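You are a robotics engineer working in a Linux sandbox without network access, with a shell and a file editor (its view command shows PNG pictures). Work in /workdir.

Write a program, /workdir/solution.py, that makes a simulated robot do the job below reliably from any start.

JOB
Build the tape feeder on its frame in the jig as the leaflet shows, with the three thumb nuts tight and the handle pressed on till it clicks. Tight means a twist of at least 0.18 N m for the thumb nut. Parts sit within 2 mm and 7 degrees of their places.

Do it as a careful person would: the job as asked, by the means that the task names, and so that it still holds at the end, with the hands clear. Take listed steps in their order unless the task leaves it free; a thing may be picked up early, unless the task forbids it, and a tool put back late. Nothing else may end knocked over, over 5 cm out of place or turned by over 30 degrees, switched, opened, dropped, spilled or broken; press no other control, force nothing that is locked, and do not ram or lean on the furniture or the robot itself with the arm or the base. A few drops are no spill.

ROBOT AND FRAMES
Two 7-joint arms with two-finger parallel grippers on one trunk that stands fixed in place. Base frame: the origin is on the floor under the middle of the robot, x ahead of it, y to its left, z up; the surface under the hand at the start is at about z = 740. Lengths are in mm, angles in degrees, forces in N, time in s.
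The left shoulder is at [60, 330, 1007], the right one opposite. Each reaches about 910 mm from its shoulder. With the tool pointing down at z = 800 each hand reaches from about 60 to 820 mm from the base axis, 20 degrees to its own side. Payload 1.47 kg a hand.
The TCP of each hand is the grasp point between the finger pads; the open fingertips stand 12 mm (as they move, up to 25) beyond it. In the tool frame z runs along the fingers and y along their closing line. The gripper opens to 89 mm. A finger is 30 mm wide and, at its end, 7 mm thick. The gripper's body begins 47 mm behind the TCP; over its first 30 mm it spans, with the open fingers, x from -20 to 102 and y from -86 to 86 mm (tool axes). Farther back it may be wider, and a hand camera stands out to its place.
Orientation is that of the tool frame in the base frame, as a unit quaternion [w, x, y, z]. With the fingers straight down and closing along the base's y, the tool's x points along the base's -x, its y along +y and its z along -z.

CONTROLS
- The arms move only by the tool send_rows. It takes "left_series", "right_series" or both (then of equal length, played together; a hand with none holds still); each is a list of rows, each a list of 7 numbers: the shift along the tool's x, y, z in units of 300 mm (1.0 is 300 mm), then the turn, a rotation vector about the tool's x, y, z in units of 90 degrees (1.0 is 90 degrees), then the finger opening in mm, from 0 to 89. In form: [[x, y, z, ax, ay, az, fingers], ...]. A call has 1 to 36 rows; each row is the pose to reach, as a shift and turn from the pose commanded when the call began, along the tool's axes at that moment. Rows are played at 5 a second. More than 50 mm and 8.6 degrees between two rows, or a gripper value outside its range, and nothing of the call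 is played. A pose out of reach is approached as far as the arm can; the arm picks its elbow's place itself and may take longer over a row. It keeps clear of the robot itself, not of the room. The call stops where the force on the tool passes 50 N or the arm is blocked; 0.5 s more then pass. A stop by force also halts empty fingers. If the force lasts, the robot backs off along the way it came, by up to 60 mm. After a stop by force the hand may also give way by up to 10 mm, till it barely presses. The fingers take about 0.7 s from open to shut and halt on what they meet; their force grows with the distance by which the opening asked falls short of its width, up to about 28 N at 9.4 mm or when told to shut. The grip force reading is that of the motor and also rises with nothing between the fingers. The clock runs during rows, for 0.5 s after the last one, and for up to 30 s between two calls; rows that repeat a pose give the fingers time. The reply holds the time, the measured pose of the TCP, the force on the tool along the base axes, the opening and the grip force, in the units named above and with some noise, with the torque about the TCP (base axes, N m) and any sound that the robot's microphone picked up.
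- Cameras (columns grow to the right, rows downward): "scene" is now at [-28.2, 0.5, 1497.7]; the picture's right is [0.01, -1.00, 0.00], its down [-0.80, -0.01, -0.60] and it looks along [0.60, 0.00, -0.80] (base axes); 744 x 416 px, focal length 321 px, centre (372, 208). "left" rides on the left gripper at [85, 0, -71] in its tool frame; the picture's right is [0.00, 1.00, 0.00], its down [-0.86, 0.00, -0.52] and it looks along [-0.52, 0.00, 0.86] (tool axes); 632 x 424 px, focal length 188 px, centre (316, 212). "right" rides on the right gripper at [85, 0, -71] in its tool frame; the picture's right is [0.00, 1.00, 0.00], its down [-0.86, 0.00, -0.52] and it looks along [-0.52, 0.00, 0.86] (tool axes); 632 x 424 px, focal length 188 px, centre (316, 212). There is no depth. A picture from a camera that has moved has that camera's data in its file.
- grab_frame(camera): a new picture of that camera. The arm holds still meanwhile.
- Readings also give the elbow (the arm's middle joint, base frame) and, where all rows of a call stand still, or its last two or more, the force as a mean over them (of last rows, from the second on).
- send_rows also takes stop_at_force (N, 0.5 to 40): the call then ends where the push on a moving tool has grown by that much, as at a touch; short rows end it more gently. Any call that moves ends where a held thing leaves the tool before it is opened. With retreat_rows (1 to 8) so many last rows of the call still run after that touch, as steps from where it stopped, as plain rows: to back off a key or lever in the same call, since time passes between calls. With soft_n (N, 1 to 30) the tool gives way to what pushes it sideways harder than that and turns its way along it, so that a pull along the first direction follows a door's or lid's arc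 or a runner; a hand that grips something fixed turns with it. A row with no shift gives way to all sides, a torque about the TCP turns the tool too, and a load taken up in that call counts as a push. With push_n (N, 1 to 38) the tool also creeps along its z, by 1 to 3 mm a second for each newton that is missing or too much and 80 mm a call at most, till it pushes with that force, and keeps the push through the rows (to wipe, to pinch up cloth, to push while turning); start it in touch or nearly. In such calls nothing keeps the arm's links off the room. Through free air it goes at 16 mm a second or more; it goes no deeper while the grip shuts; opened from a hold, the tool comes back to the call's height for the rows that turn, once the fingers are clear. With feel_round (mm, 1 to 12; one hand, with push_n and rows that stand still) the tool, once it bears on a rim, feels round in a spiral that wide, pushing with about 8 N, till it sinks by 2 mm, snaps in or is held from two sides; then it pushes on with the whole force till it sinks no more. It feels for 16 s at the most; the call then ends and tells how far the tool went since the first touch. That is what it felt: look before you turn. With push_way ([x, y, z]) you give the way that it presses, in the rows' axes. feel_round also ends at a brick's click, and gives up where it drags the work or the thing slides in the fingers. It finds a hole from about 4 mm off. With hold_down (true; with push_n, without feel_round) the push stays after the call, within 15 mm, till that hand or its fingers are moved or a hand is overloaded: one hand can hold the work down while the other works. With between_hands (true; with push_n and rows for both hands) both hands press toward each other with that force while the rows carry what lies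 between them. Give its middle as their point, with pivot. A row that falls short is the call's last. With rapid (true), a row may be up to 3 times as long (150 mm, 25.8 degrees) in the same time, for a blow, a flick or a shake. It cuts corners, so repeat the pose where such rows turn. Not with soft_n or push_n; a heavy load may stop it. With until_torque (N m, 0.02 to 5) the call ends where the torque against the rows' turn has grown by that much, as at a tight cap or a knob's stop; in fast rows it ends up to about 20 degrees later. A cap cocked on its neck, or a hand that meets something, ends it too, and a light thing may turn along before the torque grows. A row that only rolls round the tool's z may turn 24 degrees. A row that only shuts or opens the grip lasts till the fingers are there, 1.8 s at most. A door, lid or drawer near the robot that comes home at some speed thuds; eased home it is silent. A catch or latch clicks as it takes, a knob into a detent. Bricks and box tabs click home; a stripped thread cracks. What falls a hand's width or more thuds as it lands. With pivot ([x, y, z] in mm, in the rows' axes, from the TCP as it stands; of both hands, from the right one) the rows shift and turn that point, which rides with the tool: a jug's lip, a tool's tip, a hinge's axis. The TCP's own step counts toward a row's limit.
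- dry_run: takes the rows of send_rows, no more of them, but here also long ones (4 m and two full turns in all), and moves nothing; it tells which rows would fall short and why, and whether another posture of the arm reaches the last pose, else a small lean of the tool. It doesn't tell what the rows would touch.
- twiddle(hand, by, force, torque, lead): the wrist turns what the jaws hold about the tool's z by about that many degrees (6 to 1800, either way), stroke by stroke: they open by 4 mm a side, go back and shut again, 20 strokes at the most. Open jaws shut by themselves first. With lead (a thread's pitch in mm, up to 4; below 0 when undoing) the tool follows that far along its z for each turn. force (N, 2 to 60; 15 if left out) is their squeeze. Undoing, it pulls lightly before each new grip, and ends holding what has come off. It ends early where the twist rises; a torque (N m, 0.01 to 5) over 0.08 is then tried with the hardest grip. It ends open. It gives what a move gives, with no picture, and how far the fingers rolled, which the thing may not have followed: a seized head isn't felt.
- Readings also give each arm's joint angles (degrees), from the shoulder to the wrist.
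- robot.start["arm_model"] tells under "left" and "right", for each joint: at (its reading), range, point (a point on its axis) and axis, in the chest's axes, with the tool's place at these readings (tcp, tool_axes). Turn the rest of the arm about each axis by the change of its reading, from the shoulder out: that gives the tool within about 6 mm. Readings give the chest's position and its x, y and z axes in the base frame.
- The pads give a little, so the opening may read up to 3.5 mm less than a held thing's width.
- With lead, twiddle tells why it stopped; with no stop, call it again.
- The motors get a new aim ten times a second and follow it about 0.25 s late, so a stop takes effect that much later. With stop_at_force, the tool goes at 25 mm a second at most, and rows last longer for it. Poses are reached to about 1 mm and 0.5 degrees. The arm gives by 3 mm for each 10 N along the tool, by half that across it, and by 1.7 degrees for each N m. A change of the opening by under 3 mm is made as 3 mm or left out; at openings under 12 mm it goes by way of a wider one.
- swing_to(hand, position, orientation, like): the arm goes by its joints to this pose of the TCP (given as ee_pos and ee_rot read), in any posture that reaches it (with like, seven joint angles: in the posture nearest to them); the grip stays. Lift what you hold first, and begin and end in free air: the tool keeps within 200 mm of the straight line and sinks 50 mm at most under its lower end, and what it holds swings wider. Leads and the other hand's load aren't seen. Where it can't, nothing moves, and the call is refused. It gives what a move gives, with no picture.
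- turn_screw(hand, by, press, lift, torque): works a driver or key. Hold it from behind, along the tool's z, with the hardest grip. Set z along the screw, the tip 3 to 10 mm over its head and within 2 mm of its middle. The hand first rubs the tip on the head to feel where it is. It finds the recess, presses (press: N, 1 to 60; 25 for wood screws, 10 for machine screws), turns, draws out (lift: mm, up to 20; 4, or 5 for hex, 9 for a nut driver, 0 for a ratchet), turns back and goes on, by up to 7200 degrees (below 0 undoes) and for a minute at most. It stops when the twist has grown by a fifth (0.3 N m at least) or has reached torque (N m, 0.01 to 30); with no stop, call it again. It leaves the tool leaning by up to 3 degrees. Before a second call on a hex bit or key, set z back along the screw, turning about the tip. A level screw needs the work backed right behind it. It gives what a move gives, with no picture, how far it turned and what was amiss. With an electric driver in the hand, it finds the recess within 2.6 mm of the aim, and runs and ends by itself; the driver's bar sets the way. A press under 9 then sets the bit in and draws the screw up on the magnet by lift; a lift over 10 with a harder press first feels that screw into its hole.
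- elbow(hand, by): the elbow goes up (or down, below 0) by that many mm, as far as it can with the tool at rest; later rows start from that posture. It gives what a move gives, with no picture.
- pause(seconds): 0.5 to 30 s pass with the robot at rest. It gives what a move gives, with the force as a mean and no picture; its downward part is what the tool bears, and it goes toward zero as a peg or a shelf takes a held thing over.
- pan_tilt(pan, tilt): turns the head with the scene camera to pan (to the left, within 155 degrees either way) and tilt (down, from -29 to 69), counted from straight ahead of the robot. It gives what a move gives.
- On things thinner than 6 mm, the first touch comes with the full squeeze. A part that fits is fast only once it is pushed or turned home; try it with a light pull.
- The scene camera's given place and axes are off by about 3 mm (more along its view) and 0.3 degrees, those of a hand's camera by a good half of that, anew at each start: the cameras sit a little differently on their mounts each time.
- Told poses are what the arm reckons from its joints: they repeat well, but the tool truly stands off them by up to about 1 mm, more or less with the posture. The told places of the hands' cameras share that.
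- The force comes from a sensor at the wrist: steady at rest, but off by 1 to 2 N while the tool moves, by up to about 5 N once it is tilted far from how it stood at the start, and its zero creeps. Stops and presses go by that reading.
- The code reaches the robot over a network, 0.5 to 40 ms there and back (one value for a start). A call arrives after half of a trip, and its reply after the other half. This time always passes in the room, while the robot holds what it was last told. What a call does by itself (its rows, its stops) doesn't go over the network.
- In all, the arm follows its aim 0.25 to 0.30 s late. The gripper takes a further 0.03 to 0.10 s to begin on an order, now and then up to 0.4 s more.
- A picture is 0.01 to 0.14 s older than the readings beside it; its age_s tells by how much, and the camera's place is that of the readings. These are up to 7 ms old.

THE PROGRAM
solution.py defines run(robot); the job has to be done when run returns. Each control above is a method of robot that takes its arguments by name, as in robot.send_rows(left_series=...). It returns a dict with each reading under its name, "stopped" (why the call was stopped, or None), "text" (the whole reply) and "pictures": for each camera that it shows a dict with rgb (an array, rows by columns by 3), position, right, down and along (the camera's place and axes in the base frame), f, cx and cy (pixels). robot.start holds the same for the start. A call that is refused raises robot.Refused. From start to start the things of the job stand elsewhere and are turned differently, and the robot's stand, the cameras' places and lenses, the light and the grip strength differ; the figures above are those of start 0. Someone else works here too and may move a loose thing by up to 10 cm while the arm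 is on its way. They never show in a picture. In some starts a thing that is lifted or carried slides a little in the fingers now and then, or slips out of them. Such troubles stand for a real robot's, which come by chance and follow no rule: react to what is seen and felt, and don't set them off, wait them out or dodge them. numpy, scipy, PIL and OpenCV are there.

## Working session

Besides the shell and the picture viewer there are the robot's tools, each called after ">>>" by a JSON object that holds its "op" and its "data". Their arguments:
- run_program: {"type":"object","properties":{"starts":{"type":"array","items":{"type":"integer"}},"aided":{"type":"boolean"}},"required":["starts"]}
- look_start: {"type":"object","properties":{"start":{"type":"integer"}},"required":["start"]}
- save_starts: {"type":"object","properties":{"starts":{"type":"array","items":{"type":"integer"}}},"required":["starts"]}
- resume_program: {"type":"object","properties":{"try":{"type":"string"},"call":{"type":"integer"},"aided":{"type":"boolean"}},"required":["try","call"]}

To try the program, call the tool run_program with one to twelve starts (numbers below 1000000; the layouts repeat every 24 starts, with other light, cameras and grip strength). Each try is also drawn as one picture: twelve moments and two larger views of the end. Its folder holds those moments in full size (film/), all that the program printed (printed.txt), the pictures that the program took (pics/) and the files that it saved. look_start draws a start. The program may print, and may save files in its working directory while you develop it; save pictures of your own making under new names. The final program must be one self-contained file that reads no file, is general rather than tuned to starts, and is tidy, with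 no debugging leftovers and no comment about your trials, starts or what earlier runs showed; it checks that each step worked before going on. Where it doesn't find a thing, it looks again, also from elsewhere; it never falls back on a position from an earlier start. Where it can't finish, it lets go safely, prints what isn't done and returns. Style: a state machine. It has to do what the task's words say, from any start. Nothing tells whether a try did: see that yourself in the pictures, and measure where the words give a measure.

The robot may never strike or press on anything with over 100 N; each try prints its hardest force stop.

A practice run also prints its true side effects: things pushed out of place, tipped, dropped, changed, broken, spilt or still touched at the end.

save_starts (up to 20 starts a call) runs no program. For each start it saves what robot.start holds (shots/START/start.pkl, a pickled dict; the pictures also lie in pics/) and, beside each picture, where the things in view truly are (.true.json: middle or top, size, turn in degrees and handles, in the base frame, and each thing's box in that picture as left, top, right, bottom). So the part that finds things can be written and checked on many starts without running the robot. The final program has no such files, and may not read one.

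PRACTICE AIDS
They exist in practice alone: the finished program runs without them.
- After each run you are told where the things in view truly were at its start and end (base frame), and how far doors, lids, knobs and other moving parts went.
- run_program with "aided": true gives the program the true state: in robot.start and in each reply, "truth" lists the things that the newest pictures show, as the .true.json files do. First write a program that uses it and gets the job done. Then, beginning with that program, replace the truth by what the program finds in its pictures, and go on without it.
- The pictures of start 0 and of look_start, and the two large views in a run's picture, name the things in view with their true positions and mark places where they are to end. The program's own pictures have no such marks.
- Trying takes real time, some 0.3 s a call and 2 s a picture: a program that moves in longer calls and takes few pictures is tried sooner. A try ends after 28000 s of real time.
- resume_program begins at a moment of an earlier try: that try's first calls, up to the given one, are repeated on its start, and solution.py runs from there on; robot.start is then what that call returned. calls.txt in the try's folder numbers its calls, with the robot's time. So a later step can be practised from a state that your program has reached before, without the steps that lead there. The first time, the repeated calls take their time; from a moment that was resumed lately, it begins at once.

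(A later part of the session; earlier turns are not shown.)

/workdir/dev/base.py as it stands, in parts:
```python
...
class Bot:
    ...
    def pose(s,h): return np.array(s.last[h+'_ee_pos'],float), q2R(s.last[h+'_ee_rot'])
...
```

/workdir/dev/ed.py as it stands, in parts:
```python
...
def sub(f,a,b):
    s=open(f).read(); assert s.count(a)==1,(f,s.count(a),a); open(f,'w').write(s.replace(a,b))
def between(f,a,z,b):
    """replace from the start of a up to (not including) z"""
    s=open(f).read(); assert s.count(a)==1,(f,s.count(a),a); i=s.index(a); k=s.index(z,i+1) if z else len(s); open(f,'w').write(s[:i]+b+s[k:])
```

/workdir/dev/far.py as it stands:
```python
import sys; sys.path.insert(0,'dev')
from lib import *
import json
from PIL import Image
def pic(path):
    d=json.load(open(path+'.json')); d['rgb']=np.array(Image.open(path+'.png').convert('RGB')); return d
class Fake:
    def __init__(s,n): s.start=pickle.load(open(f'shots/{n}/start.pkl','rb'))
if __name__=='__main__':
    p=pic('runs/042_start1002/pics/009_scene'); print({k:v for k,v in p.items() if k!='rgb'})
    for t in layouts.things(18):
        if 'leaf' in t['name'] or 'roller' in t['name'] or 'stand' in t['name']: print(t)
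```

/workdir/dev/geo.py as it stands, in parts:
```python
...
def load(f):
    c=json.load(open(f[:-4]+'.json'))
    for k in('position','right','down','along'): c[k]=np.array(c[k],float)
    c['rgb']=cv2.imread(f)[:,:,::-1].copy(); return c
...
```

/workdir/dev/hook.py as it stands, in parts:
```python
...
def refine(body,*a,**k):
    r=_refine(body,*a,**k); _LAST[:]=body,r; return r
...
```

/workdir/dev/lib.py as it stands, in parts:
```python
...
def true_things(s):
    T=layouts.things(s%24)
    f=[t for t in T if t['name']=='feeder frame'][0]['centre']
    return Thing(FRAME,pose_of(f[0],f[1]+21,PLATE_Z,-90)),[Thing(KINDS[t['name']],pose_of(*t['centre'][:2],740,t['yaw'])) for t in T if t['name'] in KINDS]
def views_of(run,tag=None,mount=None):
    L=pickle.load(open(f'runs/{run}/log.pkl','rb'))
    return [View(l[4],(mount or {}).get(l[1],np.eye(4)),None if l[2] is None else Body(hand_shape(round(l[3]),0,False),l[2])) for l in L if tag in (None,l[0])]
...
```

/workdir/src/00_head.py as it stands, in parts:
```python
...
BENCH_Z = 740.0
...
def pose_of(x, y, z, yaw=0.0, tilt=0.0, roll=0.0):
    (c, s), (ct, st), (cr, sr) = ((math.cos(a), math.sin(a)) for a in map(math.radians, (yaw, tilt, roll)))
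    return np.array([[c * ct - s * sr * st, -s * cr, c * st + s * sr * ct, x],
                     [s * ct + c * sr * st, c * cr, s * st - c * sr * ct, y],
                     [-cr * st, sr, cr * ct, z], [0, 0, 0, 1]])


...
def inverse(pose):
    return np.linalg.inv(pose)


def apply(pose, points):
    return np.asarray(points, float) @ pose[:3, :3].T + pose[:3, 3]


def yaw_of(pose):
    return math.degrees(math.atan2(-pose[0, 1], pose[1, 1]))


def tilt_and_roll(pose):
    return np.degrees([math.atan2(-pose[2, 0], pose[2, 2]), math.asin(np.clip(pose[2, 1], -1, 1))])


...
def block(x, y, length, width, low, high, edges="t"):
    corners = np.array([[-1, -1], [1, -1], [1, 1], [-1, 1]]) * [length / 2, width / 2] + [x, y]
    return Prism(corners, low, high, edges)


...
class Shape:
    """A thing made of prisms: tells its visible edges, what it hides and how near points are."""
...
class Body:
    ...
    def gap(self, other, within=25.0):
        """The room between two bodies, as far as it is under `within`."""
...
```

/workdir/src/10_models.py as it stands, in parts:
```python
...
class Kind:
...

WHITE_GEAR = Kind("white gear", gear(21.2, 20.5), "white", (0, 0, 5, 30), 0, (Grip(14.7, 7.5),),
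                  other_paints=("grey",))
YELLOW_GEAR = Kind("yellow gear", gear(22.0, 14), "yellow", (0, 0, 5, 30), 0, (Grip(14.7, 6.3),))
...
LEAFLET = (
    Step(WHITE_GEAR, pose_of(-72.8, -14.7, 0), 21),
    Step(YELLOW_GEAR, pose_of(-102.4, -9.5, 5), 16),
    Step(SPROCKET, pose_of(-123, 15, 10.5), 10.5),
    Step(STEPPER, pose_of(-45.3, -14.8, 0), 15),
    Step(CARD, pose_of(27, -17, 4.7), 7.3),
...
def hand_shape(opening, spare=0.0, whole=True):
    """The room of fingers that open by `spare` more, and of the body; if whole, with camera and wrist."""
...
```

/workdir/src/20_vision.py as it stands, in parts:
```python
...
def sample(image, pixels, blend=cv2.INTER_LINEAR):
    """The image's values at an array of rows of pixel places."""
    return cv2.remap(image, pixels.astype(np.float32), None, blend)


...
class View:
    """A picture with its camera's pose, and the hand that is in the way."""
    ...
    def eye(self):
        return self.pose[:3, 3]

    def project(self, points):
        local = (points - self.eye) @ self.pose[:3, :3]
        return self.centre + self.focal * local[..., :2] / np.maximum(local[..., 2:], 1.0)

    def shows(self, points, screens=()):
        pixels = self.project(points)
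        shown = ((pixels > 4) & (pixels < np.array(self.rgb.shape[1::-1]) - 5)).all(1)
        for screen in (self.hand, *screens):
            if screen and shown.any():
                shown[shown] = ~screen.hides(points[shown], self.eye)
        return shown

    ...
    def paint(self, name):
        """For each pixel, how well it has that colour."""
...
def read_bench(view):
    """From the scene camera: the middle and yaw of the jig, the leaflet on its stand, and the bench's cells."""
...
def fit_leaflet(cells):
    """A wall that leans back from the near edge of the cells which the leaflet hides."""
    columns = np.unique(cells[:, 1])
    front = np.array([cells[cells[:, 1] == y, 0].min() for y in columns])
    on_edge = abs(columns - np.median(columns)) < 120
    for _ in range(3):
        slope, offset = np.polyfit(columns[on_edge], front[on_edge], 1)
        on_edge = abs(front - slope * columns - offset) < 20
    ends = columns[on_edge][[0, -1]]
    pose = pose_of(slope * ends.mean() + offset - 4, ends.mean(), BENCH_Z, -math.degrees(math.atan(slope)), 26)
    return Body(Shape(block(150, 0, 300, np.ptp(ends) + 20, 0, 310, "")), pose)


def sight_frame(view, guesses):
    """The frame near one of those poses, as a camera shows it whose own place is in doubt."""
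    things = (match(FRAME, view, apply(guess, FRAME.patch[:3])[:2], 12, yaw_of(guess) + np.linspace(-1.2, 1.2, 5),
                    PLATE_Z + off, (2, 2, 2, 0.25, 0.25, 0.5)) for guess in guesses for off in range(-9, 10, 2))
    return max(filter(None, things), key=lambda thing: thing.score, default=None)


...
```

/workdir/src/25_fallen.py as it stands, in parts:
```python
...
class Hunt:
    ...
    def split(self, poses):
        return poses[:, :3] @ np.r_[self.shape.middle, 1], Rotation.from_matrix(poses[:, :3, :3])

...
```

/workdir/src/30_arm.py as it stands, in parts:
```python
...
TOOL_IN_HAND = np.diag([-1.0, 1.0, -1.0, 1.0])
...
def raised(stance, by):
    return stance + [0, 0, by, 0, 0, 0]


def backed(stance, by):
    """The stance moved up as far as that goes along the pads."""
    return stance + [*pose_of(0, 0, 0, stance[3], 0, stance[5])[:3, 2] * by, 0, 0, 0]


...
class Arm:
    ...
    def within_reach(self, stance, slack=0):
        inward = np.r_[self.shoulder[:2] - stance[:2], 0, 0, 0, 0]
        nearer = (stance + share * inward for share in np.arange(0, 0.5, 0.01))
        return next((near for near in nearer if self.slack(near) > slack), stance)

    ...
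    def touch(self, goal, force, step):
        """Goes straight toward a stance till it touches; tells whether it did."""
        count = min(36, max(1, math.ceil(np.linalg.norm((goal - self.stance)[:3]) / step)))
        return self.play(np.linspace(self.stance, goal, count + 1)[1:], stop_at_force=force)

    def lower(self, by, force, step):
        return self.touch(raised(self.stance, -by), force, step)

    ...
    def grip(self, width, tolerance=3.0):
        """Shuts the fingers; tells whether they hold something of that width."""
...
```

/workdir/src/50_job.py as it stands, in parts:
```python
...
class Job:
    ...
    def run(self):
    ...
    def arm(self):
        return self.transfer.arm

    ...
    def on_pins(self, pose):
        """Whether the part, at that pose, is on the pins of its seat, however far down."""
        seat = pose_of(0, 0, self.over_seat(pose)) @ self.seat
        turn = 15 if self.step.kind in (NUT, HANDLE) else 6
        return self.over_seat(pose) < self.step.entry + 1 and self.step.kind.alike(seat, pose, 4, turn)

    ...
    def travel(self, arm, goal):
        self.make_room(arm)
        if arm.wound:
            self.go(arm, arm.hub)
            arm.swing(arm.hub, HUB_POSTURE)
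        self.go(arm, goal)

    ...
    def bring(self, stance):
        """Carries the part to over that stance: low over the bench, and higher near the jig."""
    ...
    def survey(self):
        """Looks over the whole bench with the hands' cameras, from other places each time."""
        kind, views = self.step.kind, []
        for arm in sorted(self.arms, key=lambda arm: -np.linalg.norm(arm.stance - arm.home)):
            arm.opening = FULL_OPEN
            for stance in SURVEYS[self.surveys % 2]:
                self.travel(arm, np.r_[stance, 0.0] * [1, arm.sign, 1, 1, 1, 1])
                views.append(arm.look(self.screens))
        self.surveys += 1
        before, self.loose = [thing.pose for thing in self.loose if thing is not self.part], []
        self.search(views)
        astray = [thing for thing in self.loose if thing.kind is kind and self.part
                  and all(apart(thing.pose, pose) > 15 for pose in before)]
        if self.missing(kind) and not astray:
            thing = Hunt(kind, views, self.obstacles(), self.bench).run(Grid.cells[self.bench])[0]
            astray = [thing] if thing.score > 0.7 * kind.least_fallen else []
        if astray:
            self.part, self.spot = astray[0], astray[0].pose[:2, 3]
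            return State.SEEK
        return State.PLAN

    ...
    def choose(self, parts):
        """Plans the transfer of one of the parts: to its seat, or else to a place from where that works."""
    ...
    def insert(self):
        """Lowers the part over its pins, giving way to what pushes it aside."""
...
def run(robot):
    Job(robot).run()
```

```bash
cd /workdir && cat dev/hook.py; cat dev/sm.py; ls runs/*/log.pkl | wc -l; ls runs/*/log.pkl | sed 's/runs.//;s/.log.pkl//' | tr '\n' ' '; nproc; df -h . | tail -1
```

```text
# ======== development only
import pickle, traceback
_LOG=[]; _OUT=open('trace.txt','w')
def _t(*a): print(*a,file=_OUT,flush=True)
def _f(v,n=1): return '['+' '.join(f'{x:.{n}f}' for x in np.ravel(v))+']'
def _six(p): return _f(np.r_[p[:3,3],Rotation.from_matrix(p[:3,:3]).as_rotvec(degrees=True)],2)
class _Robot:
    def __init__(s,r): s.r=r; s.start=r.start; s.Refused=r.Refused; s.n=0; s.job=None; s.time=0; s.truth=None
    def __getattr__(s,name):
        def call(**kw):
            rep=getattr(s.r,name)(**kw); s.n+=1; s.time=rep.get('time_s',s.time)
            if name=='grab_frame':
                a=[a for a in s.job.arms if a.side==kw['camera']]
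                _LOG.append((s.state,kw['camera'],a[0].pose if a else None,a[0].width if a else None,rep['pictures'][kw['camera']],dict(n=s.n,step=len(LEAFLET)-len(s.job.todo),held=s.job.held,mount=a[0].mount if a else None,frame=s.job.frame.pose if s.job.frame else None,truth=rep.get('truth'),spot=s.job.spot,loose=[(t.kind.name,t.pose) for t in s.job.loose if t is not s.job.part])))
                s.truth=rep.get('truth')
                _t(f'  {s.n} pic {len(_LOG)-1} {kw["camera"]}')
            else:
                side=kw.get('hand') or ('left' if 'left_series' in kw else 'right')
                o={k:v for k,v in kw.items() if 'series' not in k}; rows=kw.get(side+'_series',[])
                known=[k for k in rep if not k.startswith(('left_','right_','left j','right j','stopped','stopped in')) and k not in('stopped','text','time_s','truth','pictures','chest position','chest axes','head pan, tilt')]
                if name=='twiddle': _t('   TEXT',[l[:400] for l in rep['text'].split('\n') if not l.startswith(('left_','right_','chest','head','time','left j','right j'))])
                if side+'_ee_pos' in rep: _t(f'  {s.n} t{s.time:.0f} {name if name!="send_rows" else len(rows)} {side[0]} {o or ""} p{_f(rep[side+"_ee_pos"])} F{_f(rep[side+"_force"])} T{_f(rep[side+"_wrist_torque"],2)} w{rep[side+"_gripper_width"]}/{rep[side+"_grip_force"]} j7 {rep[side+"_joint angles"][6]}/{rep[side+"_joint angles"][2]:.0f}',('TOUCH' if 'changed by as much' in (rep['stopped'] or '') else 'TORQUE' if 'torque grew' in (rep['stopped'] or '') else (rep['stopped'] or '')[:260]),name!='elbow' and {k:rep[k] for k in known} or '')
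            return rep
        return call
_LAST=[None,0]; _refine=refine; _locate=Hunt.run; _JOB=[]
def refine(body,*a,**k):
    r=_refine(body,*a,**k); _LAST[:]=body,r; return r
def locate(self,*a,**k):
    T=_locate(self,*a,**k); kind=self.kind
    _t('  located',' ; '.join(f'{_f(apply(t.pose,(t.shape.box[0]+t.shape.box[1])/2),0)} lean{lean_of(t.pose):.0f} s{t.score:.2f}' for t in T[:2]))
    tr=getattr(_JOB[0].robot,'truth',None)
    if tr:
        tr=[t for t in (tr['things'] if isinstance(tr,dict) else tr) if kind.name in t['name']]
        if tr: t=min(tr,key=lambda t:np.linalg.norm(np.array(t['centre'][:2])-T[0].pose[:2,3])); _t('  TRUE',_f(t['centre'],0),t.get('tilt'))
    return T
Hunt.run=locate
def _wrap(name):
    f=getattr(Job,name)
    def g(self,*a,**k):
        if name.upper() in State.__members__:
            self.robot.state=name; _t(name.upper(),self.step.kind.name if self.todo else '')
        before=self.held
        try: r=f(self,*a,**k)
        except Setback as e:
            if name.upper() in State.__members__: _t('  !! SETBACK',str(e)[:110],f'(last fit {_LAST[1]:.2f} z{_LAST[0].pose[2,3]:.1f})')
            raise
        if name=='choose': t=self.transfer; _t('  plan',t.arm.side,f'cost {t.cost:.1f} w{t.grip.width}',_f(t.pick),_f(t.drop),'part',_f(self.part.pose[:2,3]),f'{yaw_of(self.part.pose):.1f} score {self.part.score:.2f}')
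        if name=='survey': _t('  found',[(t.kind.name[:5],*map(round,t.pose[:2,3]),round(float(t.score),2)) for t in self.loose])
        if name=='find_frame': _t('  mount',_six(a[0].mount),'frame',_six(self.frame.pose))
        if name=='grasp': _t('  held',_six(self.held),f'score {self.part.score:.2f} moved',_six(inverse(self.transfer.start)@self.part.pose))
        if name=='track': _t('  track',_f(self.held[:3,3]-self.gripped[:3,3],1),_f(twist_of(self.held@inverse(self.gripped))[3:],1),f'score {self.part.score:.2f}')
        if name=='seat_in': _t('  seat',_six(inverse(self.seat)@r))
        if name=='stroke' and (r>0.1 or a[3]<22): _t(f'  twist {r:.2f} step {a[3]}')
        if name=='free_sweep': _t('  sweep',_f(r))
        if name=='stance_for': _t('  goal',_f(r,2))
        if name=='check': _t('  checked',_six(inverse(self.fitted[-1].pose)@_LAST[0].pose),f'score {_LAST[1]:.2f}')
        return r
    setattr(Job,name,g)
for _n in [s.name.lower() for s in State if s is not State.END]+['choose','find_frame','track','seat_in','stance_for','free_sweep','stroke']: _wrap(_n)
def run(robot):
    r=_Robot(robot); job=r.job=Job(r); _JOB.append(job)
    try:
        if 'PREPARE' in globals(): PREPARE(job)
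        job.run()
    except Exception: _t(traceback.format_exc()); raise
    finally:
        pickle.dump(_LOG,open('log.pkl','wb')); K=[l for l in _LOG if l[0]=='seek' or l[1]=='scene']
        for i in range(0,len(K),45): pickle.dump(K[i:i+45],open(f'seek{i//45}.pkl','wb'))
"""short summary of runs: sm.py NNN"""
import sys,glob,re
for d in sorted(glob.glob(f'/workdir/runs/{sys.argv[1]}*')):
    out=''; st=''; part=''; last=None; t=0
    for l in open(d+'/trace.txt'):
        l=l.rstrip()
        m=re.match(r'  \d+ t(\d+)',l)
        if m: t=m[1]; n=l.split()[0]
        if re.match('[A-Z_]+ ',l+' ') and not l.startswith(' '): st,_,part=l.partition(' ')
        add=''
        if 'SETBACK' in l: add=f'#{n} {st}!'+l.split('SETBACK')[1].replace(' did not get through: stopped in row','').replace('the ','')[:(60 if 'TEST' not in l else 10)].split('(')[0]+(l[l.rfind('('):] if st in('CHECK','GRASP') else '')
        elif l.startswith('  located'): loc=[float(x) for x in l[11:l.index(']')].split()]; add=l[10:].split(' ; ')[0]+(' /'+l.split(' ; ')[1].split('] ')[1].split(' [')[0] if len(sys.argv)>2 else '')
        elif l.startswith('  TRUE'): w=l.replace('[',' ').replace(']',' ').split(); e=sum((float(a)-b)**2 for a,b in zip(w[1:4],loc))**.5; add=f'T{w[4]}'+(f'@{w[1:4]}'.replace("'",'') if e>4 else '')
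        elif l.startswith('SURVEY') and part!='white gear' : add=st
        elif l.startswith('  plan') and st=='SEEK': w=l.split(); add=f'{w[4]} {w[9][:-2]},{w[10][:-3]}>{w[15][:-2]},{w[16][:-3]}'.replace('-0,','0,').replace(',-0','').replace(',0','')
        elif l.startswith(('Traceback','  File')) or 'Error' in l: add=l
        if add:
            if part!=last: out+=f'\n  {part}:'; last=part
            out+=' '+add
    P=open(d+'/printed.txt').read().strip().split('\n')
    print(d.split('/')[-1],f't{t}',P[-1][:60],out)
31
007_start1 008_start0 010_start24 010_start25 010_start27 010_start32 011_start28 012_start28 013_start24 014_start24 017_start56 036_start96 037_start96 038_start120 038_start122 038_start123 038_start124 038_start144 038_start96 039_start101 039_start102 039_start103 039_start104 039_start105 039_start106 040_start104 040_start107 040_start108 040_start109 040_start111 040_start128 2
/dev/vda        252G  5.3G   76G   7% /
```

```bash
cd /workdir && cat > dev/sheet.py <<'EOF'
import sys; sys.path.insert(0,'dev')
from far import *
def data(run):
    if os.path.exists(f'runs/{run}/log.pkl') and int(run[:3])>=36:
        L=pickle.load(open(f'runs/{run}/log.pkl','rb'))
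        sc=[l for l in L if l[1]=='scene'][0][4]
        return sc,[(l[4],l[5]['mount'],l[2],l[3]) for l in L if l[0]=='survey'][:12]
    fs=sorted(glob.glob(f'runs/{run}/pics/*.json'))[3:]
    sc=[f for f in fs if 'scene' in f][0]; i=fs.index(sc)
    out=[]
    for f in fs[i+7:i+19]:
        p=pic(f[:-5]); v=View(p)
        cam=np.eye(4); cam[:3,:3]=Rotation.from_matrix(np.array([[0,1,0],[-.856,0,-.517],[-.517,0,.856]]).T).as_matrix(); cam[:3,3]=[85,0,-71]
        out.append((p,np.eye(4),v.told@inverse(cam)@TOOL_IN_HAND,89))
    return pic(sc[:-5]),out
def mk(d,screens=()): return [View(p,m,Body(hand_shape(round(w),whole=False),h),screens) for p,m,h,w in d]
if __name__=='__main__':
    D={}
    for r in sorted(os.listdir('runs')):
        if int(r[:3])>=25 and 'start' in r:
            try:
                d=data(r)
                if len(d[1])==12: D[r]=d
            except Exception as e: print(r,'skip',type(e).__name__)
    pickle.dump(D,open('/tmp/surveys.pkl','wb')); print(len(D),sorted({int(r.split('start')[1])%24 for r in D}))
EOF
python dev/sheet.py | tail -20
```

```text
029_start0 skip IndexError
030_start84 skip IndexError
031_start84 skip IndexError
032_start110 skip IndexError
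032_start112 skip IndexError
032_start90 skip IndexError
032_start91 skip IndexError
032_start92 skip IndexError
032_start93 skip IndexError
033_start110 skip IndexError
033_start134 skip IndexError
033_start94 skip IndexError
033_start95 skip IndexError
033_start96 skip IndexError
033_start97 skip IndexError
034_start97 skip IndexError
035_start100 skip IndexError
035_start98 skip IndexError
035_start99 skip IndexError
26 [0, 2, 3, 4, 5, 6, 7, 8, 9, 10, 11, 12, 13, 15, 16, 17, 18, 19, 20, 21]
```

```bash
cd /workdir && cat > dev/sheet2.py <<'EOF'
import sys; sys.path.insert(0,'dev')
from sheet import *
D=pickle.load(open('/tmp/surveys.pkl','rb'))
ims=[]
for r in ['039_start101','040_start104','042_start1002']:
    sc,d=D[r]; jig,leaf,bench=read_bench(View(sc)); V=mk(d)
    V=[v for v in V if v.eye[0]>700]
    print(r,leaf.pose[:2,3],yaw_of(leaf.pose),leaf.shape.box[1][1]*2)
    row=[]
    for v in [View(sc)]+V:
        a,b=np.meshgrid(np.linspace(250,-250,300),np.linspace(340,-30,222))
        pts=apply(leaf.pose@pose_of(6,0,0),np.dstack([0*a,a,b]))
        row.append(sample(v.rgb,v.project(pts),cv2.INTER_CUBIC))
    ims.append(np.hstack(row))
Image.fromarray(np.vstack(ims).clip(0,255).astype(np.uint8)).save('/tmp/far.png')
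print([round(read_bench(View(D[r][0]))[1].shape.box[1][1]*2) for r in D])
EOF
python dev/sheet2.py
```

```text
039_start101 [884.49 -85.5 ] -2.1093767648858948 443.0
040_start104 [816.32 -85.5 ] 6.383333848001733 443.0
042_start1002 [832.7 162. ] 0.5483177338452075 446.0
[440, 440, 446, 446, 437, 446, 446, 440, 443, 440, 440, 443, 443, 446, 443, 452, 437, 443, 440, 440, 446, 446, 446, 443, 437, 440]
```

View /tmp/far.png

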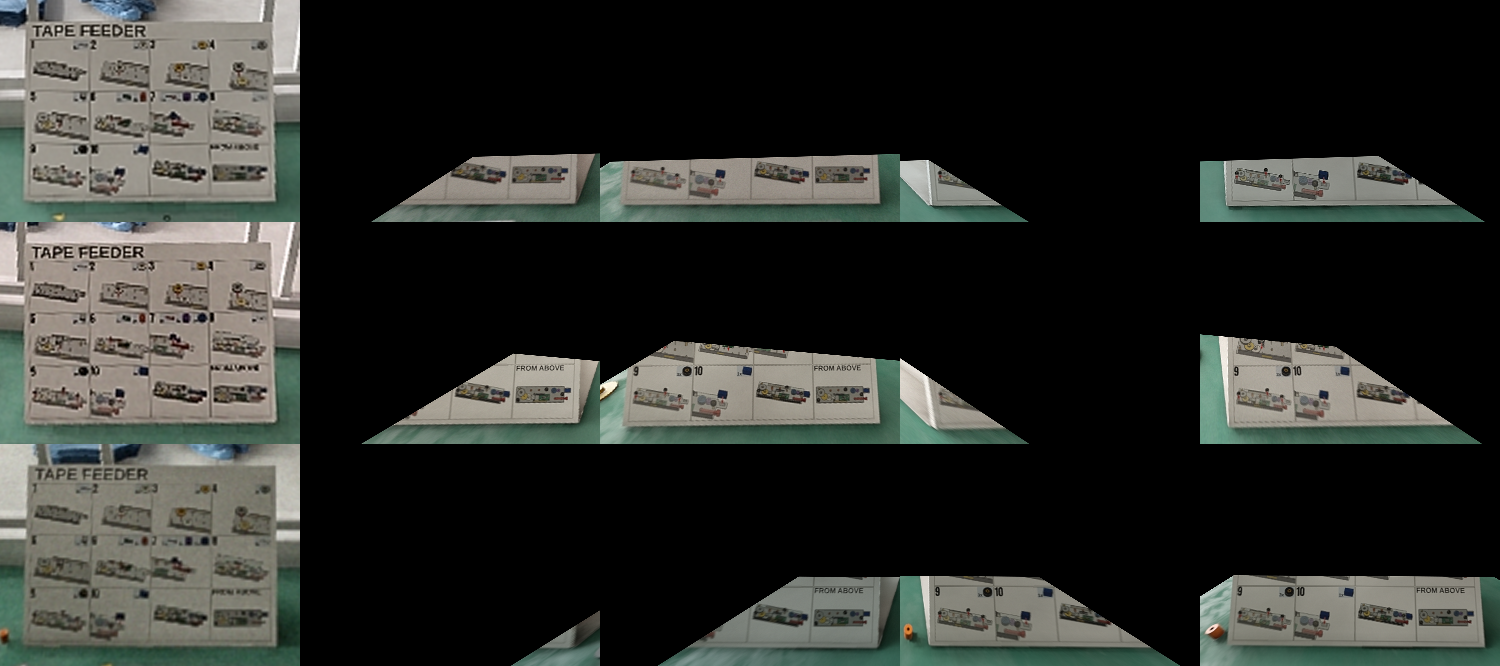

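```bash
cd /workdir && cat > dev/sheet3.py <<'EOF'
import sys; sys.path.insert(0,'dev')
from sheet import *
D=pickle.load(open('/tmp/surveys.pkl','rb'))
for r in [r for r in D if 36<=int(r[:3])<=40][1::2]:
    sc,d=D[r]; jig,leaf,bench=read_bench(View(sc)); V=[v for v in mk(d) if v.eye[0]>700]
    res=[]
    for w in (416,418,420,422,424):
        sh=Shape(block(.1,0,.2,w,0,297,"bs"),spacing=5)
        for dy in (-8,0,8):
          for dx in (0,6):
            base=pose_of(*leaf.pose[:3,3],yaw_of(leaf.pose))@pose_of(4+dx,dy,2)
            b=Body(sh,base@pose_of(0,0,0,0,28))
            s=refine(b,V,(8,8,2,0.01,3,2),base,reaches=(5,4,3,2,1.5,1.5))
            res.append((round(s,3),w,(inverse(pose_of(*leaf.pose[:3,3],yaw_of(leaf.pose)))@b.pose)))
    res.sort(key=lambda x:-x[0])
    print(r,[(s,w,p[:3,3].round(1).tolist(),round(yaw_of(p),1),round(tilt_and_roll(p)[0],1)) for s,w,p in res[:2]])
EOF
python dev/sheet3.py | sed 's/np.float64//g'
```

```text
037_start96 [((0.98), 420, [11.8, 9.1, 4.6], 0.3, (30.5)), ((0.974), 422, [11.8, 8.1, 4.6], 0.3, (30.1))]
038_start122 [((0.987), 420, [1.5, 3.5, 4.7], -0.6, (30.1)), ((0.934), 416, [9.0, 3.9, 1.6], -0.6, (28.6))]
038_start124 [((0.271), 416, [1.7, 4.1, 1.8], 1.1, (28.2)), ((0.265), 424, [0.9, -0.5, 3.1], 0.9, (30.2))]
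038_start96 [((0.753), 420, [13.1, 9.2, 4.7], -0.2, (29.2)), ((0.724), 418, [12.4, 10.9, 4.2], -0.7, (27.7))]
039_start102 [((0.952), 422, [3.0, -8.2, 8.4], 0.5, (29.0)), ((0.939), 416, [4.3, -12.5, 5.7], 0.5, (30.4))]
039_start104 [((0.987), 420, [4.2, -6.1, 5.4], 0.5, (31.1)), ((0.941), 422, [4.2, -6.1, 5.5], 0.5, (30.6))]
039_start106 [((0.926), 416, [-1.7, -3.1, 1.2], -0.2, (29.4)), ((0.926), 418, [-1.6, -2.2, 0.9], -0.2, (29.8))]
040_start107 [((0.888), 416, [3.8, -4.6, 2.6], 0.5, (30.0)), ((0.868), 418, [4.6, -3.9, 1.3], 0.4, (28.2))]
040_start109 [((0.975), 424, [6.4, 6.7, 2.4], 0.3, (29.7)), ((0.974), 422, [6.0, 6.6, 3.3], 0.3, (31.1))]
040_start128 [((0.582), 418, [0.9, 2.1, 4.6], -0.6, (31.5)), ((0.556), 420, [0.9, 1.9, 4.8], -0.6, (30.9))]
```

```bash
cd /workdir && cat dev/ed.py; grep -n "leaflet" src/*.py | grep -v '^src/50' 
```

```text
import os
os.chdir('/workdir')
H,M,V,FA,A,P,J=('src/'+n+'.py' for n in('00_head','10_models','20_vision','25_fallen','30_arm','40_plan','50_job'))
def sub(f,a,b):
    s=open(f).read(); assert s.count(a)==1,(f,s.count(a),a); open(f,'w').write(s.replace(a,b))
def between(f,a,z,b):
    """replace from the start of a up to (not including) z"""
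    s=open(f).read(); assert s.count(a)==1,(f,s.count(a),a); i=s.index(a); k=s.index(z,i+1) if z else len(s); open(f,'w').write(s[:i]+b+s[k:])
src/00_head.py:1:"""Builds the tape feeder on its frame, in the order of the leaflet.
src/20_vision.py:229:    """From the scene camera: the middle and yaw of the jig, the leaflet on its stand, and the bench's cells."""
src/20_vision.py:235:    jigs, leaflet = [], None
src/20_vision.py:241:            leaflet = fit_leaflet(cells)
src/20_vision.py:245:    return min(jigs, key=lambda jig: jig[0], default=(0, None))[1], leaflet, cv2.erode(top, np.ones((7, 7))) > 0
src/20_vision.py:248:def fit_leaflet(cells):
src/20_vision.py:249:    """A wall that leans back from the near edge of the cells which the leaflet hides."""
```

```bash
cd /workdir && cat > /tmp/e.py <<'EOF'
import sys; sys.path.insert(0,'dev')
from ed import *
sub(M,'''
WHITE_GEAR = Kind(''','''SHEET_WIDTH, SHEET_LEAN = 420, 30       # the leaflet's axes: z up its face, x into its stand
STAND = Shape(block(146, 0, 300, SHEET_WIDTH + 8, 0, 310, ""))

WHITE_GEAR = Kind(''')
between(V,'''    ends = columns[on_edge][[0, -1]]''','def sight_frame','''    y = columns[on_edge][[0, -1]].mean()
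    return Body(STAND, pose_of(slope * y + offset, y, BENCH_Z, -math.degrees(math.atan(slope)), SHEET_LEAN))


def settle_leaflet(leaflet, views):
    """Moves the leaflet to where the views show the green bench just outside its rim, and none inside."""
    outer, inner = (np.array([*([3 - out, y, 0] for y in range(-200, 201, 20)),
                              *([0, side * (SHEET_WIDTH / 2 + out), z] for side in (-1, 1) for z in range(8, 68, 4))])
                    for out in (3, -3))
    level = pose_of(*leaflet.pose[:3, 3])
    poses = np.array([level @ pose_of(x, y, 0, yaw) @ inverse(level) @ leaflet.pose
                      for x, y, yaw in itertools.product(range(-18, 19, 2), range(-20, 21, 2), np.arange(-1, 1.1, 0.5))])
    merits = -0.01 * abs(poses - leaflet.pose).sum((1, 2))
    for view in views:
        shown, green = view.shows(apply(leaflet.pose, outer)), view.paint("green")
        if shown.any():
            pixels = [view.project(rim[shown] @ poses[:, :3, :3].mT + poses[:, None, :3, 3]) for rim in (outer, inner)]
            merits += (sample(green, pixels[0]) * sample(1 - green, pixels[1])).sum(1)
    leaflet.pose = poses[merits.argmax()]


''')
sub(J,'''        self.surveys += 1
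''','''        self.surveys += 1
        if self.leaflet:
            settle_leaflet(self.leaflet, views)
''')
EOF
python /tmp/e.py; python -c "import numpy;print(numpy.__version__)"; cat > dev/sheet4.py <<'EOF'
import sys; sys.path.insert(0,'dev')
from sheet import *
D=pickle.load(open('/tmp/surveys.pkl','rb')); out={}
for r in sorted(D,key=lambda r:int(r.split('start')[1])%24):
    sc,d=D[r]; jig,leaf,bench=read_bench(View(sc)); V=mk(d); p0=leaf.pose.copy()
    [v.paint('green') for v in V]
    t=time.time(); settle_leaflet(leaf,V); t=time.time()-t
    b=Body(Shape(block(.1,0,.2,420,5.4,302,"bs"),spacing=5),leaf.pose.copy())
    s=refine(b,[v for v in V if v.eye[0]>700],(4,4,.01,.01,.01,1),pose_of(*leaf.pose[:3,3]),reaches=(2,2,1.5,1.5))
    k=int(r.split('start')[1])%24; out[k]=b.pose
    print(k,r,leaf.pose[:2,3],round(yaw_of(leaf.pose),1),'shift',(leaf.pose-p0)[:2,3],'resid',(b.pose-leaf.pose)[:2,3].round(1),round(yaw_of(b.pose)-yaw_of(leaf.pose),1),f'{s:.2f} {t:.2f}s')
pickle.dump(out,open('/tmp/leaflets.pkl','wb'))
EOF
python dev/sheet4.py
```

```text
2.3.5
0 036_start96 [869.83 -47.  ] 0.2 shift [10. 10.] resid [-2.4 -0.8] 0.1 0.98 0.05s
0 037_start96 [870.34 -47.  ] 0.6 shift [ 8. 10.] resid [-0.8 -1.1] 0.6 0.59 0.05s
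0 038_start120 [869.44 -47.  ] 0.5 shift [-2. -2.] resid [-1.4 -1. ] -0.1 0.92 0.05s
0 038_start144 [869.16 -48.  ] 0.1 shift [2. 0.] resid [-1.2 -0.6] 0.2 0.97 0.06s
0 038_start96 [869.83 -47.  ] 0.4 shift [10. 10.] resid [-2.3 -0.9] -0.1 0.98 0.06s
2 038_start122 [ 824.1 -119. ] 1.2 shift [-4.  4.] resid [-1.3 -0.5] -0.1 0.99 0.07s
3 038_start123 [832.03  -3.5 ] 6.7 shift [-10.  -2.] resid [-0.8  0.6] -0.1 0.98 0.06s
4 038_start124 [866.85 117.  ] 1.0 shift [-16.   6.] resid [-2.3 -1.3] 0.3 0.96 0.05s
5 039_start101 [884.49 -87.5 ] -1.6 shift [-4. -2.] resid [-2.3 -0.9] -0.2 0.78 0.05s
6 039_start102 [858.77  -1.  ] 1.7 shift [ -6. -10.] resid [-2.9  0.9] 0.0 0.96 0.05s
7 039_start103 [842.57  45.  ] 5.5 shift [-2. -6.] resid [-1.9  0.2] -0.1 0.99 0.06s
8 039_start104 [818.27 -89.5 ] 6.9 shift [-2. -4.] resid [ 0.3 -1.4] 0.0 0.98 0.05s
8 040_start104 [818.32 -89.5 ] 6.9 shift [-2. -4.] resid [-0.  -1.1] -0.0 0.96 0.05s
8 040_start128 [820.62 -91.  ] 7.3 shift [-8.  2.] resid [-1.4 -0.6] -0.3 0.95 0.06s
9 039_start105 [855.57  73.5 ] 0.2 shift [-4.  0.] resid [-0.2  0.4] 0.0 0.52 0.07s
10 039_start106 [840.86  42.  ] 1.4 shift [-16.   0.] resid [-0.6  0.4] 0.3 0.97 0.05s
11 040_start107 [899.5  64. ] 0.5 shift [-8. -2.] resid [ 1.9 -1. ] -0.1 0.58 0.05s
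12 040_start108 [837.11   8.5 ] 9.3 shift [4. 4.] resid [-0.3 -0.6] -0.2 0.64 0.05s
13 040_start109 [870.53 -40.5 ] -0.7 shift [2. 6.] resid [-1.3  0.3] 0.6 0.60 0.06s
15 040_start111 [882.83 -44.  ] 3.2 shift [-10.  -8.] resid [-0.8  1. ] 0.3 0.66 0.05s
16 042_start1000 [841.89   9.  ] -5.7 shift [-16.   6.] resid [-0.1  0.4] -0.2 0.80 0.05s
17 042_start1001 [844.73  11.  ] 1.1 shift [-8. -4.] resid [-1.2  0.5] 0.1 0.95 0.05s
18 042_start1002 [836.7 158. ] 0.0 shift [ 0. -4.] resid [-2.3 -2.6] 0.1 0.87 0.05s
19 042_start1003 [819.2 -12.5] -1.2 shift [-2.  4.] resid [-1.2 -1.4] 0.3 0.81 0.08s
20 042_start1004 [837.82 -22.5 ] 8.2 shift [ 4. -6.] resid [-1.7 -0.6] -0.2 0.55 0.05s
21 042_start1005 [827.68 -74.  ] 4.6 shift [ 2. -2.] resid [-0.4 -0.1] -0.3 0.80 0.06s
```

```bash
cd /workdir && cat > /tmp/e.py <<'EOF'
import sys; sys.path.insert(0,'dev')
from ed import *
between(V,'''    return Body(STAND, pose_of(slope''','def sight_frame','''    return Body(STAND, pose_of(slope * y + offset - 4, y, BENCH_Z, -math.degrees(math.atan(slope)), SHEET_LEAN))


def settle_leaflet(leaflet, views):
    """Moves the leaflet to where the views show the green bench just outside its rim, and none inside."""
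    def rim(out):
        foot = [[4 - out, y, 0] for y in range(-200, 201, 20)]
        sides = [[0, side * (SHEET_WIDTH / 2 + out), z] for side in (-1, 1) for z in range(8, 68, 4)]
        return np.array(foot + sides)

    level, shifts = pose_of(*leaflet.pose[:3, 3]), range(-20, 21, 2)
    poses = np.array([level @ pose_of(x, y, 0, yaw) for x in shifts for y in shifts for yaw in np.linspace(-1, 1, 5)])
    poses = poses @ inverse(level) @ leaflet.pose
    outside, inside = (np.array([apply(pose, points) for pose in poses]) for points in (rim(3), rim(-3)))
    merits = -0.01 * abs(poses - leaflet.pose).sum((1, 2))
    for view in views:
        shown, green = view.shows(apply(leaflet.pose, rim(0))), view.paint("green")
        merits += (sample(green, view.project(outside)) * sample(1 - green, view.project(inside))) @ shown
    leaflet.pose = poses[merits.argmax()]


''')
EOF
python /tmp/e.py; python dev/sheet4.py | awk '{print}' | cut -c1-120 | sed -n '1p;5p;8p;16p;19p;23p'
cat > dev/near.py <<'EOF'
import sys; sys.path.insert(0,'dev')
from sheet import *
LEAF=pickle.load(open('/tmp/leaflets.pkl','rb'))
for k in range(24):
    if k not in LEAF:
        for r in sorted(os.listdir('runs')):
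            if 'start' in r and int(r.split('start')[1])%24==k:
                f=[f for f in sorted(glob.glob(f'runs/{r}/pics/*scene.json')) if '000_' not in f]
                g=glob.glob(f'runs/{r}/seek0.pkl')
                p=pic(f[0][:-5]) if f else [l for l in pickle.load(open(g[0],'rb')) if l[1]=='scene'][0][4] if g else None
                if p: LEAF[k]=read_bench(View(p))[1].pose
    if k not in LEAF:
        l=read_bench(View(Fake(k).start['pictures']['scene']))[1]
        if l: LEAF[k]=l.pose
class MArm(Arm):
    def play(s,stances,**o):
        for st in stances: s.rec.append((np.array(st),max(s.opening,s.wid))); s.wid=max(s.opening,s.wid-25)
        s.stance=np.array(stances[-1],float); s.aim=pose_of(*s.stance); s.pose=s.aim.copy(); return False
    def lift_elbow(s): pass
def job_for(k):
    job=Job(Fake(k)); job.arms=[MArm(job.robot,s) for s in('left','right')]
    for a in job.arms: a.rec=[]; a.wid=89; a.play([a.home])
    job.frame,job.loose=true_things(k); job.leaflet=Body(STAND,LEAF[k]); return job
TRUE=Shape(block(150,0,300,420,0,302,""))
def trial(job,part):
    job.todo=[s for s in LEAFLET if s.kind is part.kind][:1]
    for a in job.arms: a.play([a.home])
    t=time.time()
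    try: job.choose([part])
    except Setback: return None,time.time()-t
    t=time.time()-t
    T=job.transfer; arm=T.arm; real=Body(TRUE,job.leaflet.pose); gaps=[]
    def done():
        gaps.append(round(min(Body(hand_shape(round(o)),pose_of(*st)).gap(real) for st,o in arm.rec))); arm.rec=[]
    arm.rec=[]; arm.opening=89; arm.wid=89
    job.travel(arm,LOOK(job,62)); done(); st=arm.stance
    job.travel(arm,LOOK(job,160)); done(); arm.play([st])
    arm.opening=min(89,T.grip.width+T.spare); job.travel(arm,backed(T.pick,28)); arm.touch(T.pick,6,3.5); done()
    arm.opening=arm.wid=T.grip.width; job.held=inverse(arm.pose)@T.start; arm.lower(-12,12,4); job.bring(T.drop); done()
    return gaps,t
def LOOK(job,h): return job.vantage(h) if hasattr(job,'vantage') else job.arm.within_reach(raised(job.transfer.pick,h))
if __name__=='__main__':
    print(sorted(LEAF))
    for k in sorted(LEAF):
        job=job_for(k); order=[s.kind for s in LEAFLET]; alls=job.loose
        for part in alls:
            g=part.gap(Body(TRUE,LEAF[k]),120)
            if g<100 or part.pose[0,3]>800:
                job.loose=[t for t in alls if order.index(t.kind)>=order.index(part.kind)]
                gaps,t=trial(job,part)
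                print(k,part.kind.name,part.pose[:2,3],round(g),gaps,gaps and (job.arm.side[0],job.transfer.pick[3:].round(),'direct' if job.on_pins(job.transfer.goal) else 'rescue' if job.transfer.grip.depth==0 else 'relay'),f'{t:.1f}s')
EOF
python dev/near.py | sed 's/array//'
```

```text
0 036_start96 [869.83 -47.  ] 0.2 shift [14. 10.] resid [-2.4 -0.8] 0.1 0.98 0.15s
0 038_start96 [869.83 -47.  ] 0.4 shift [14. 10.] resid [-2.3 -0.9] -0.1 0.98 0.11s
4 038_start124 [866.85 117.  ] 1.0 shift [-12.   6.] resid [-2.3 -1.3] 0.3 0.96 0.11s
10 039_start106 [840.86  42.  ] 1.4 shift [-12.   0.] resid [-0.6  0.4] 0.3 0.97 0.11s
13 040_start109 [868.53 -40.5 ] -0.7 shift [4. 6.] resid [-1.1  0.2] -0.2 0.96 0.11s
18 042_start1002 [834.7 154. ] 0.0 shift [ 2. -8.] resid [-0.5 -0.4] 0.1 0.91 0.12s
[0, 1, 2, 3, 4, 5, 6, 7, 8, 9, 10, 11, 12, 13, 14, 15, 16, 17, 18, 19, 20, 21, 22, 23]
0 peel wheel [ 743. -240.] 93 [25, 25, 25, 25] ('r', ([216.,  -0.,   0.]), 'direct') 0.2s
0 side cover [703. -25.] 93 [25, 25, 25, 25] ('r', ([273.,  -0.,   0.]), 'direct') 0.0sTraceback (most recent call last):
  File "/workdir/dev/near.py", line 50, in <module>
    gaps,t=trial(job,part)
           ~~~~~^^^^^^^^^^
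  File "/workdir/dev/near.py", line 36, in trial
    job.travel(arm,LOOK(job,62)); done(); st=arm.stance
    ~~~~~~~~~~^^^^^^^^^^^^^^^^^^
  File "/workdir/src/50_job.py", line 151, in travel
    arm.swing(arm.hub, HUB_POSTURE)
    ~~~~~~~~~^^^^^^^^^^^^^^^^^^^^^^
  File "/workdir/src/30_arm.py", line 144, in swing
    with suppress(self.robot.Refused):
                  ^^^^^^^^^^^^^^^^^^
AttributeError: 'Fake' object has no attribute 'Refused'
```

```bash
cd /workdir && sed -i 's/    def lift_elbow(s): pass/    def lift_elbow(s): pass\n    wound=False/; s/if g<100 or/if g<70 or/' dev/near.py && python dev/near.py | sed 's/array//' | tr -s ' '
```

```text
[0, 1, 2, 3, 4, 5, 6, 7, 8, 9, 10, 11, 12, 13, 14, 15, 16, 17, 18, 19, 20, 21, 22, 23]
1 guide roller [807. 339.] 120 [25, 25, 25, 25] ('l', ([183., 45., 0.]), 'direct') 0.2s
1 side cover [813. -39.] 40 [25, 25, 25, 25] ('l', ([182., 45., 0.]), 'relay') 1.3s
2 peel wheel [ 883. -391.] 45 [15, 25, 14, 17] ('r', ([214., 45., 0.]), 'direct') 0.2s
2 side cover [739. -82.] 20 [25, 25, 25, 25] ('r', ([185., 20., 0.]), 'direct') 0.0s
2 thumb nut [ 792. -372.] 30 [25, 25, 15, 17] ('r', ([191., 20., 0.]), 'relay') 0.0s
2 handle [ 723. -281.] 60 [25, 25, 25, 25] ('r', ([127., -0., 0.]), 'direct') 0.0s
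3 yellow gear [755. 186.] 28 [25, 25, 21, 25] ('l', ([122., -0., 0.]), 'direct') 0.1s
3 side cover [734. -88.] 30 [25, 25, 25, 25] ('r', ([178., -0., 0.]), 'direct') 0.0s
4 side cover [761. -70.] 44 [25, 25, 25, 25] ('r', ([187., 20., 0.]), 'direct') 0.0s
5 side cover [811. -73.] 15 [25, 25, 25, 25] ('r', ([180., 33., 0.]), 'direct') 0.0s
6 control card [781. 141.] 23 [25, 25, 23, 25] ('l', ([135., 20., 0.]), 'direct') 0.1s
6 guide roller [761. 223.] 70 [25, 25, 18, 19] ('l', ([172., -0., 0.]), 'direct') 0.1s
6 peel wheel [ 816. -331.] 102 [25, 25, 25, 25] ('r', ([213., 20., 0.]), 'direct') 0.1s
6 side cover [ 753. -117.] 36 [25, 25, 25, 25] ('r', ([266., 20., 0.]), 'direct') 0.0s
7 side cover [722. 15.] 61 [25, 25, 25, 25] ('r', ([185., 20., 0.]), 'relay') 1.0s
7 thumb nut [ 858. -233.] 56 [25, 25, 25, 25] ('r', ([204., 33., 0.]), 'relay') 0.0s
7 thumb nut [ 868. -341.] 120 [25, 25, 25, 25] ('r', ([194., 33., 0.]), 'relay') 0.0s
8 yellow gear [831. 232.] 87 [25, 25, 25, 25] ('l', ([165., 20., 0.]), 'direct') 0.0s
8 sprocket wheel [908. 218.] 63 [13, 22, 13, 25] ('l', ([164., 45., 0.]), 'direct') 0.1s
8 side cover [710. 45.] 36 [25, 25, 25, 25] ('l', ([97., -0., 0.]), 'direct') 0.0s
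9 control card [753. 380.] 68 [25, 25, 25, 25] ('l', ([161., -0., 0.]), 'direct') 0.0s
9 guide roller [890. 413.] 120 [25, 25, 25, 25] ('l', ([186., 45., 0.]), 'direct') 0.2s
9 side cover [722. 26.] 59 [25, 25, 25, 25] ('l', ([175., 20., 0.]), 'relay') 0.8s
10 pinch wheel [ 796. -181.] 34 [25, 25, 20, 23] ('r', ([231., 20., 0.]), 'direct') 0.1s
10 side cover [746. 26.] 22 [25, 25, 25, 25] ('r', ([189., 20., 0.]), 'direct') 0.0s
11 yellow gear [816. 451.] 120 [25, 25, 25, 25] ('l', ([171., 20., 0.]), 'direct') 0.0s
11 guide roller [832. 224.] 48 [25, 25, 25, 25] ('l', ([183., 45., 0.]), 'direct') 0.2s
11 side cover [781. 13.] 42 [25, 25, 25, 25] ('l', ([174., 20., 0.]), 'direct') 0.0s
11 thumb nut [ 825. -197.] 54 [25, 25, 25, 25] ('r', ([211., 45., 0.]), 'relay') 0.1s
12 side cover [707. 74.] 45 [25, 25, 25, 25] ('l', ([93., -0., 0.]), 'direct') 0.0s
13 pinch wheel [ 777. -255.] 66 [25, 25, 25, 25] ('r', ([221., 20., 0.]), 'direct') 0.1s
14 stepper drive [806. 426.] 79 [25, 25, 25, 25] ('l', ([238., 20., 0.]), 'relay') 0.1s
14 guide roller [781. 300.] 44 [25, 25, 25, 25] ('l', ([177., 45., 0.]), 'direct') 0.2s
14 pinch wheel [ 745. -137.] 61 [25, 25, 19, 21] ('r', ([211., -0., 0.]), 'direct') 0.1s
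14 side cover [710. 116.] 61 [25, 25, 25, 25] ('l', ([87., -0., 0.]), 'direct') 0.0s
14 handle [ 913. -221.] 59 [25, 25, 25, 25] ('r', ([217., 57., 0.]), 'relay') 4.3s
15 stepper drive [776. 220.] 64 [25, 25, 25, 25] ('l', ([198., 20., 0.]), 'direct') 0.0s
15 control card [881. 245.] 45 [21, 25, 16, 22] ('l', ([207., 45., 0.]), 'direct') 0.1s
15 side cover [763. -80.] 53 [25, 25, 25, 25] ('r', ([187., 20., 0.]), 'direct') 0.0s
15 thumb nut [ 818. -444.] 120 [25, 25, 25, 25] ('r', ([189., 20., 0.]), 'relay') 0.0s
16 guide roller [886. 392.] 120 [25, 25, 25, 25] ('l', ([176., 45., 0.]), 'direct') 0.2s
16 side cover [708. -42.] 53 [25, 25, 25, 25] ('r', ([91., -0., 0.]), 'direct') 0.0s
16 handle [ 844. -287.] 58 [14, 25, 11, 23] ('r', ([162., 20., 0.]), 'direct') 0.0s
17 side cover [747. 46.] 30 [25, 25, 25, 25] ('r', ([177., 45., 0.]), 'relay') 1.2s
17 thumb nut [ 780. -272.] 60 [25, 25, 25, 25] ('r', ([197., 20., 0.]), 'relay') 0.0s
18 stepper drive [759. 344.] 41 [25, 25, 25, 25] ('l', ([122., -0., 0.]), 'direct') 0.0s
18 guide roller [849. 400.] 29 [21, 25, 6, 16] ('l', ([187., 45., 0.]), 'direct') 0.2s
18 side cover [747. 82.] 32 [25, 25, 25, 25] ('l', ([180., 20., 0.]), 'direct') 0.0s
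18 thumb nut [ 838. -125.] 56 [25, 25, 24, 25] ('r', ([213., 33., 0.]), 'relay') 0.0s
19 control card [866. 300.] 51 [14, 25, 13, 25] ('l', ([200., 33., 0.]), 'relay') 0.1s
19 peel wheel [ 881. -274.] 31 [12, 25, 12, 16] ('r', ([221., 57., 0.]), 'relay') 0.5s
19 side cover [726. -43.] 22 [25, 25, 25, 25] ('r', ([185., 20., 0.]), 'direct') 0.0s
20 control card [735. 236.] 44 [25, 25, 25, 25] ('l', ([59., -0., 0.]), 'direct') 0.0s
20 pinch wheel [ 840. -264.] 21 [25, 25, 14, 17] ('r', ([173., 20., 0.]), 'direct') 0.1s
20 side cover [720. -12.] 42 [25, 25, 25, 25] ('l', ([93., 20., 0.]), 'direct') 0.0s
21 yellow gear [831. 247.] 88 [25, 25, 25, 25] ('l', ([159., 20., 0.]), 'direct') 0.1s
21 control card [760. 122.] 26 [25, 25, 24, 25] ('l', ([180., 20., 0.]), 'direct') 0.0s
21 latch lever [ 842. -519.] 120 [25, 25, 25, 25] ('r', ([155., 33., 0.]), 'relay') 0.1s
21 side cover [718. -92.] 29 [25, 25, 25, 25] ('r', ([264., -0., 0.]), 'direct') 0.0s
22 white gear [795. 344.] 68 [25, 25, 25, 25] ('l', ([158., 20., 0.]), 'direct') 0.1s
22 sprocket wheel [753. 217.] 50 [25, 25, 17, 19] ('l', ([143., -0., 0.]), 'direct') 0.1s
22 pinch wheel [ 897. -303.] 120 [25, 25, 25, 25] ('r', ([188., 33., 0.]), 'direct') 0.2s
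22 side cover [723. -38.] 57 [25, 25, 25, 25] ('l', ([180., 20., 0.]), 'relay') 0.4s
23 control card [866. 309.] 120 [25, 25, 25, 25] ('l', ([182., 33., 0.]), 'relay') 0.5s
23 side cover [777. -68.] 31 [25, 25, 25, 25] ('r', ([170., 20., 0.]), 'direct') 0.0s
```

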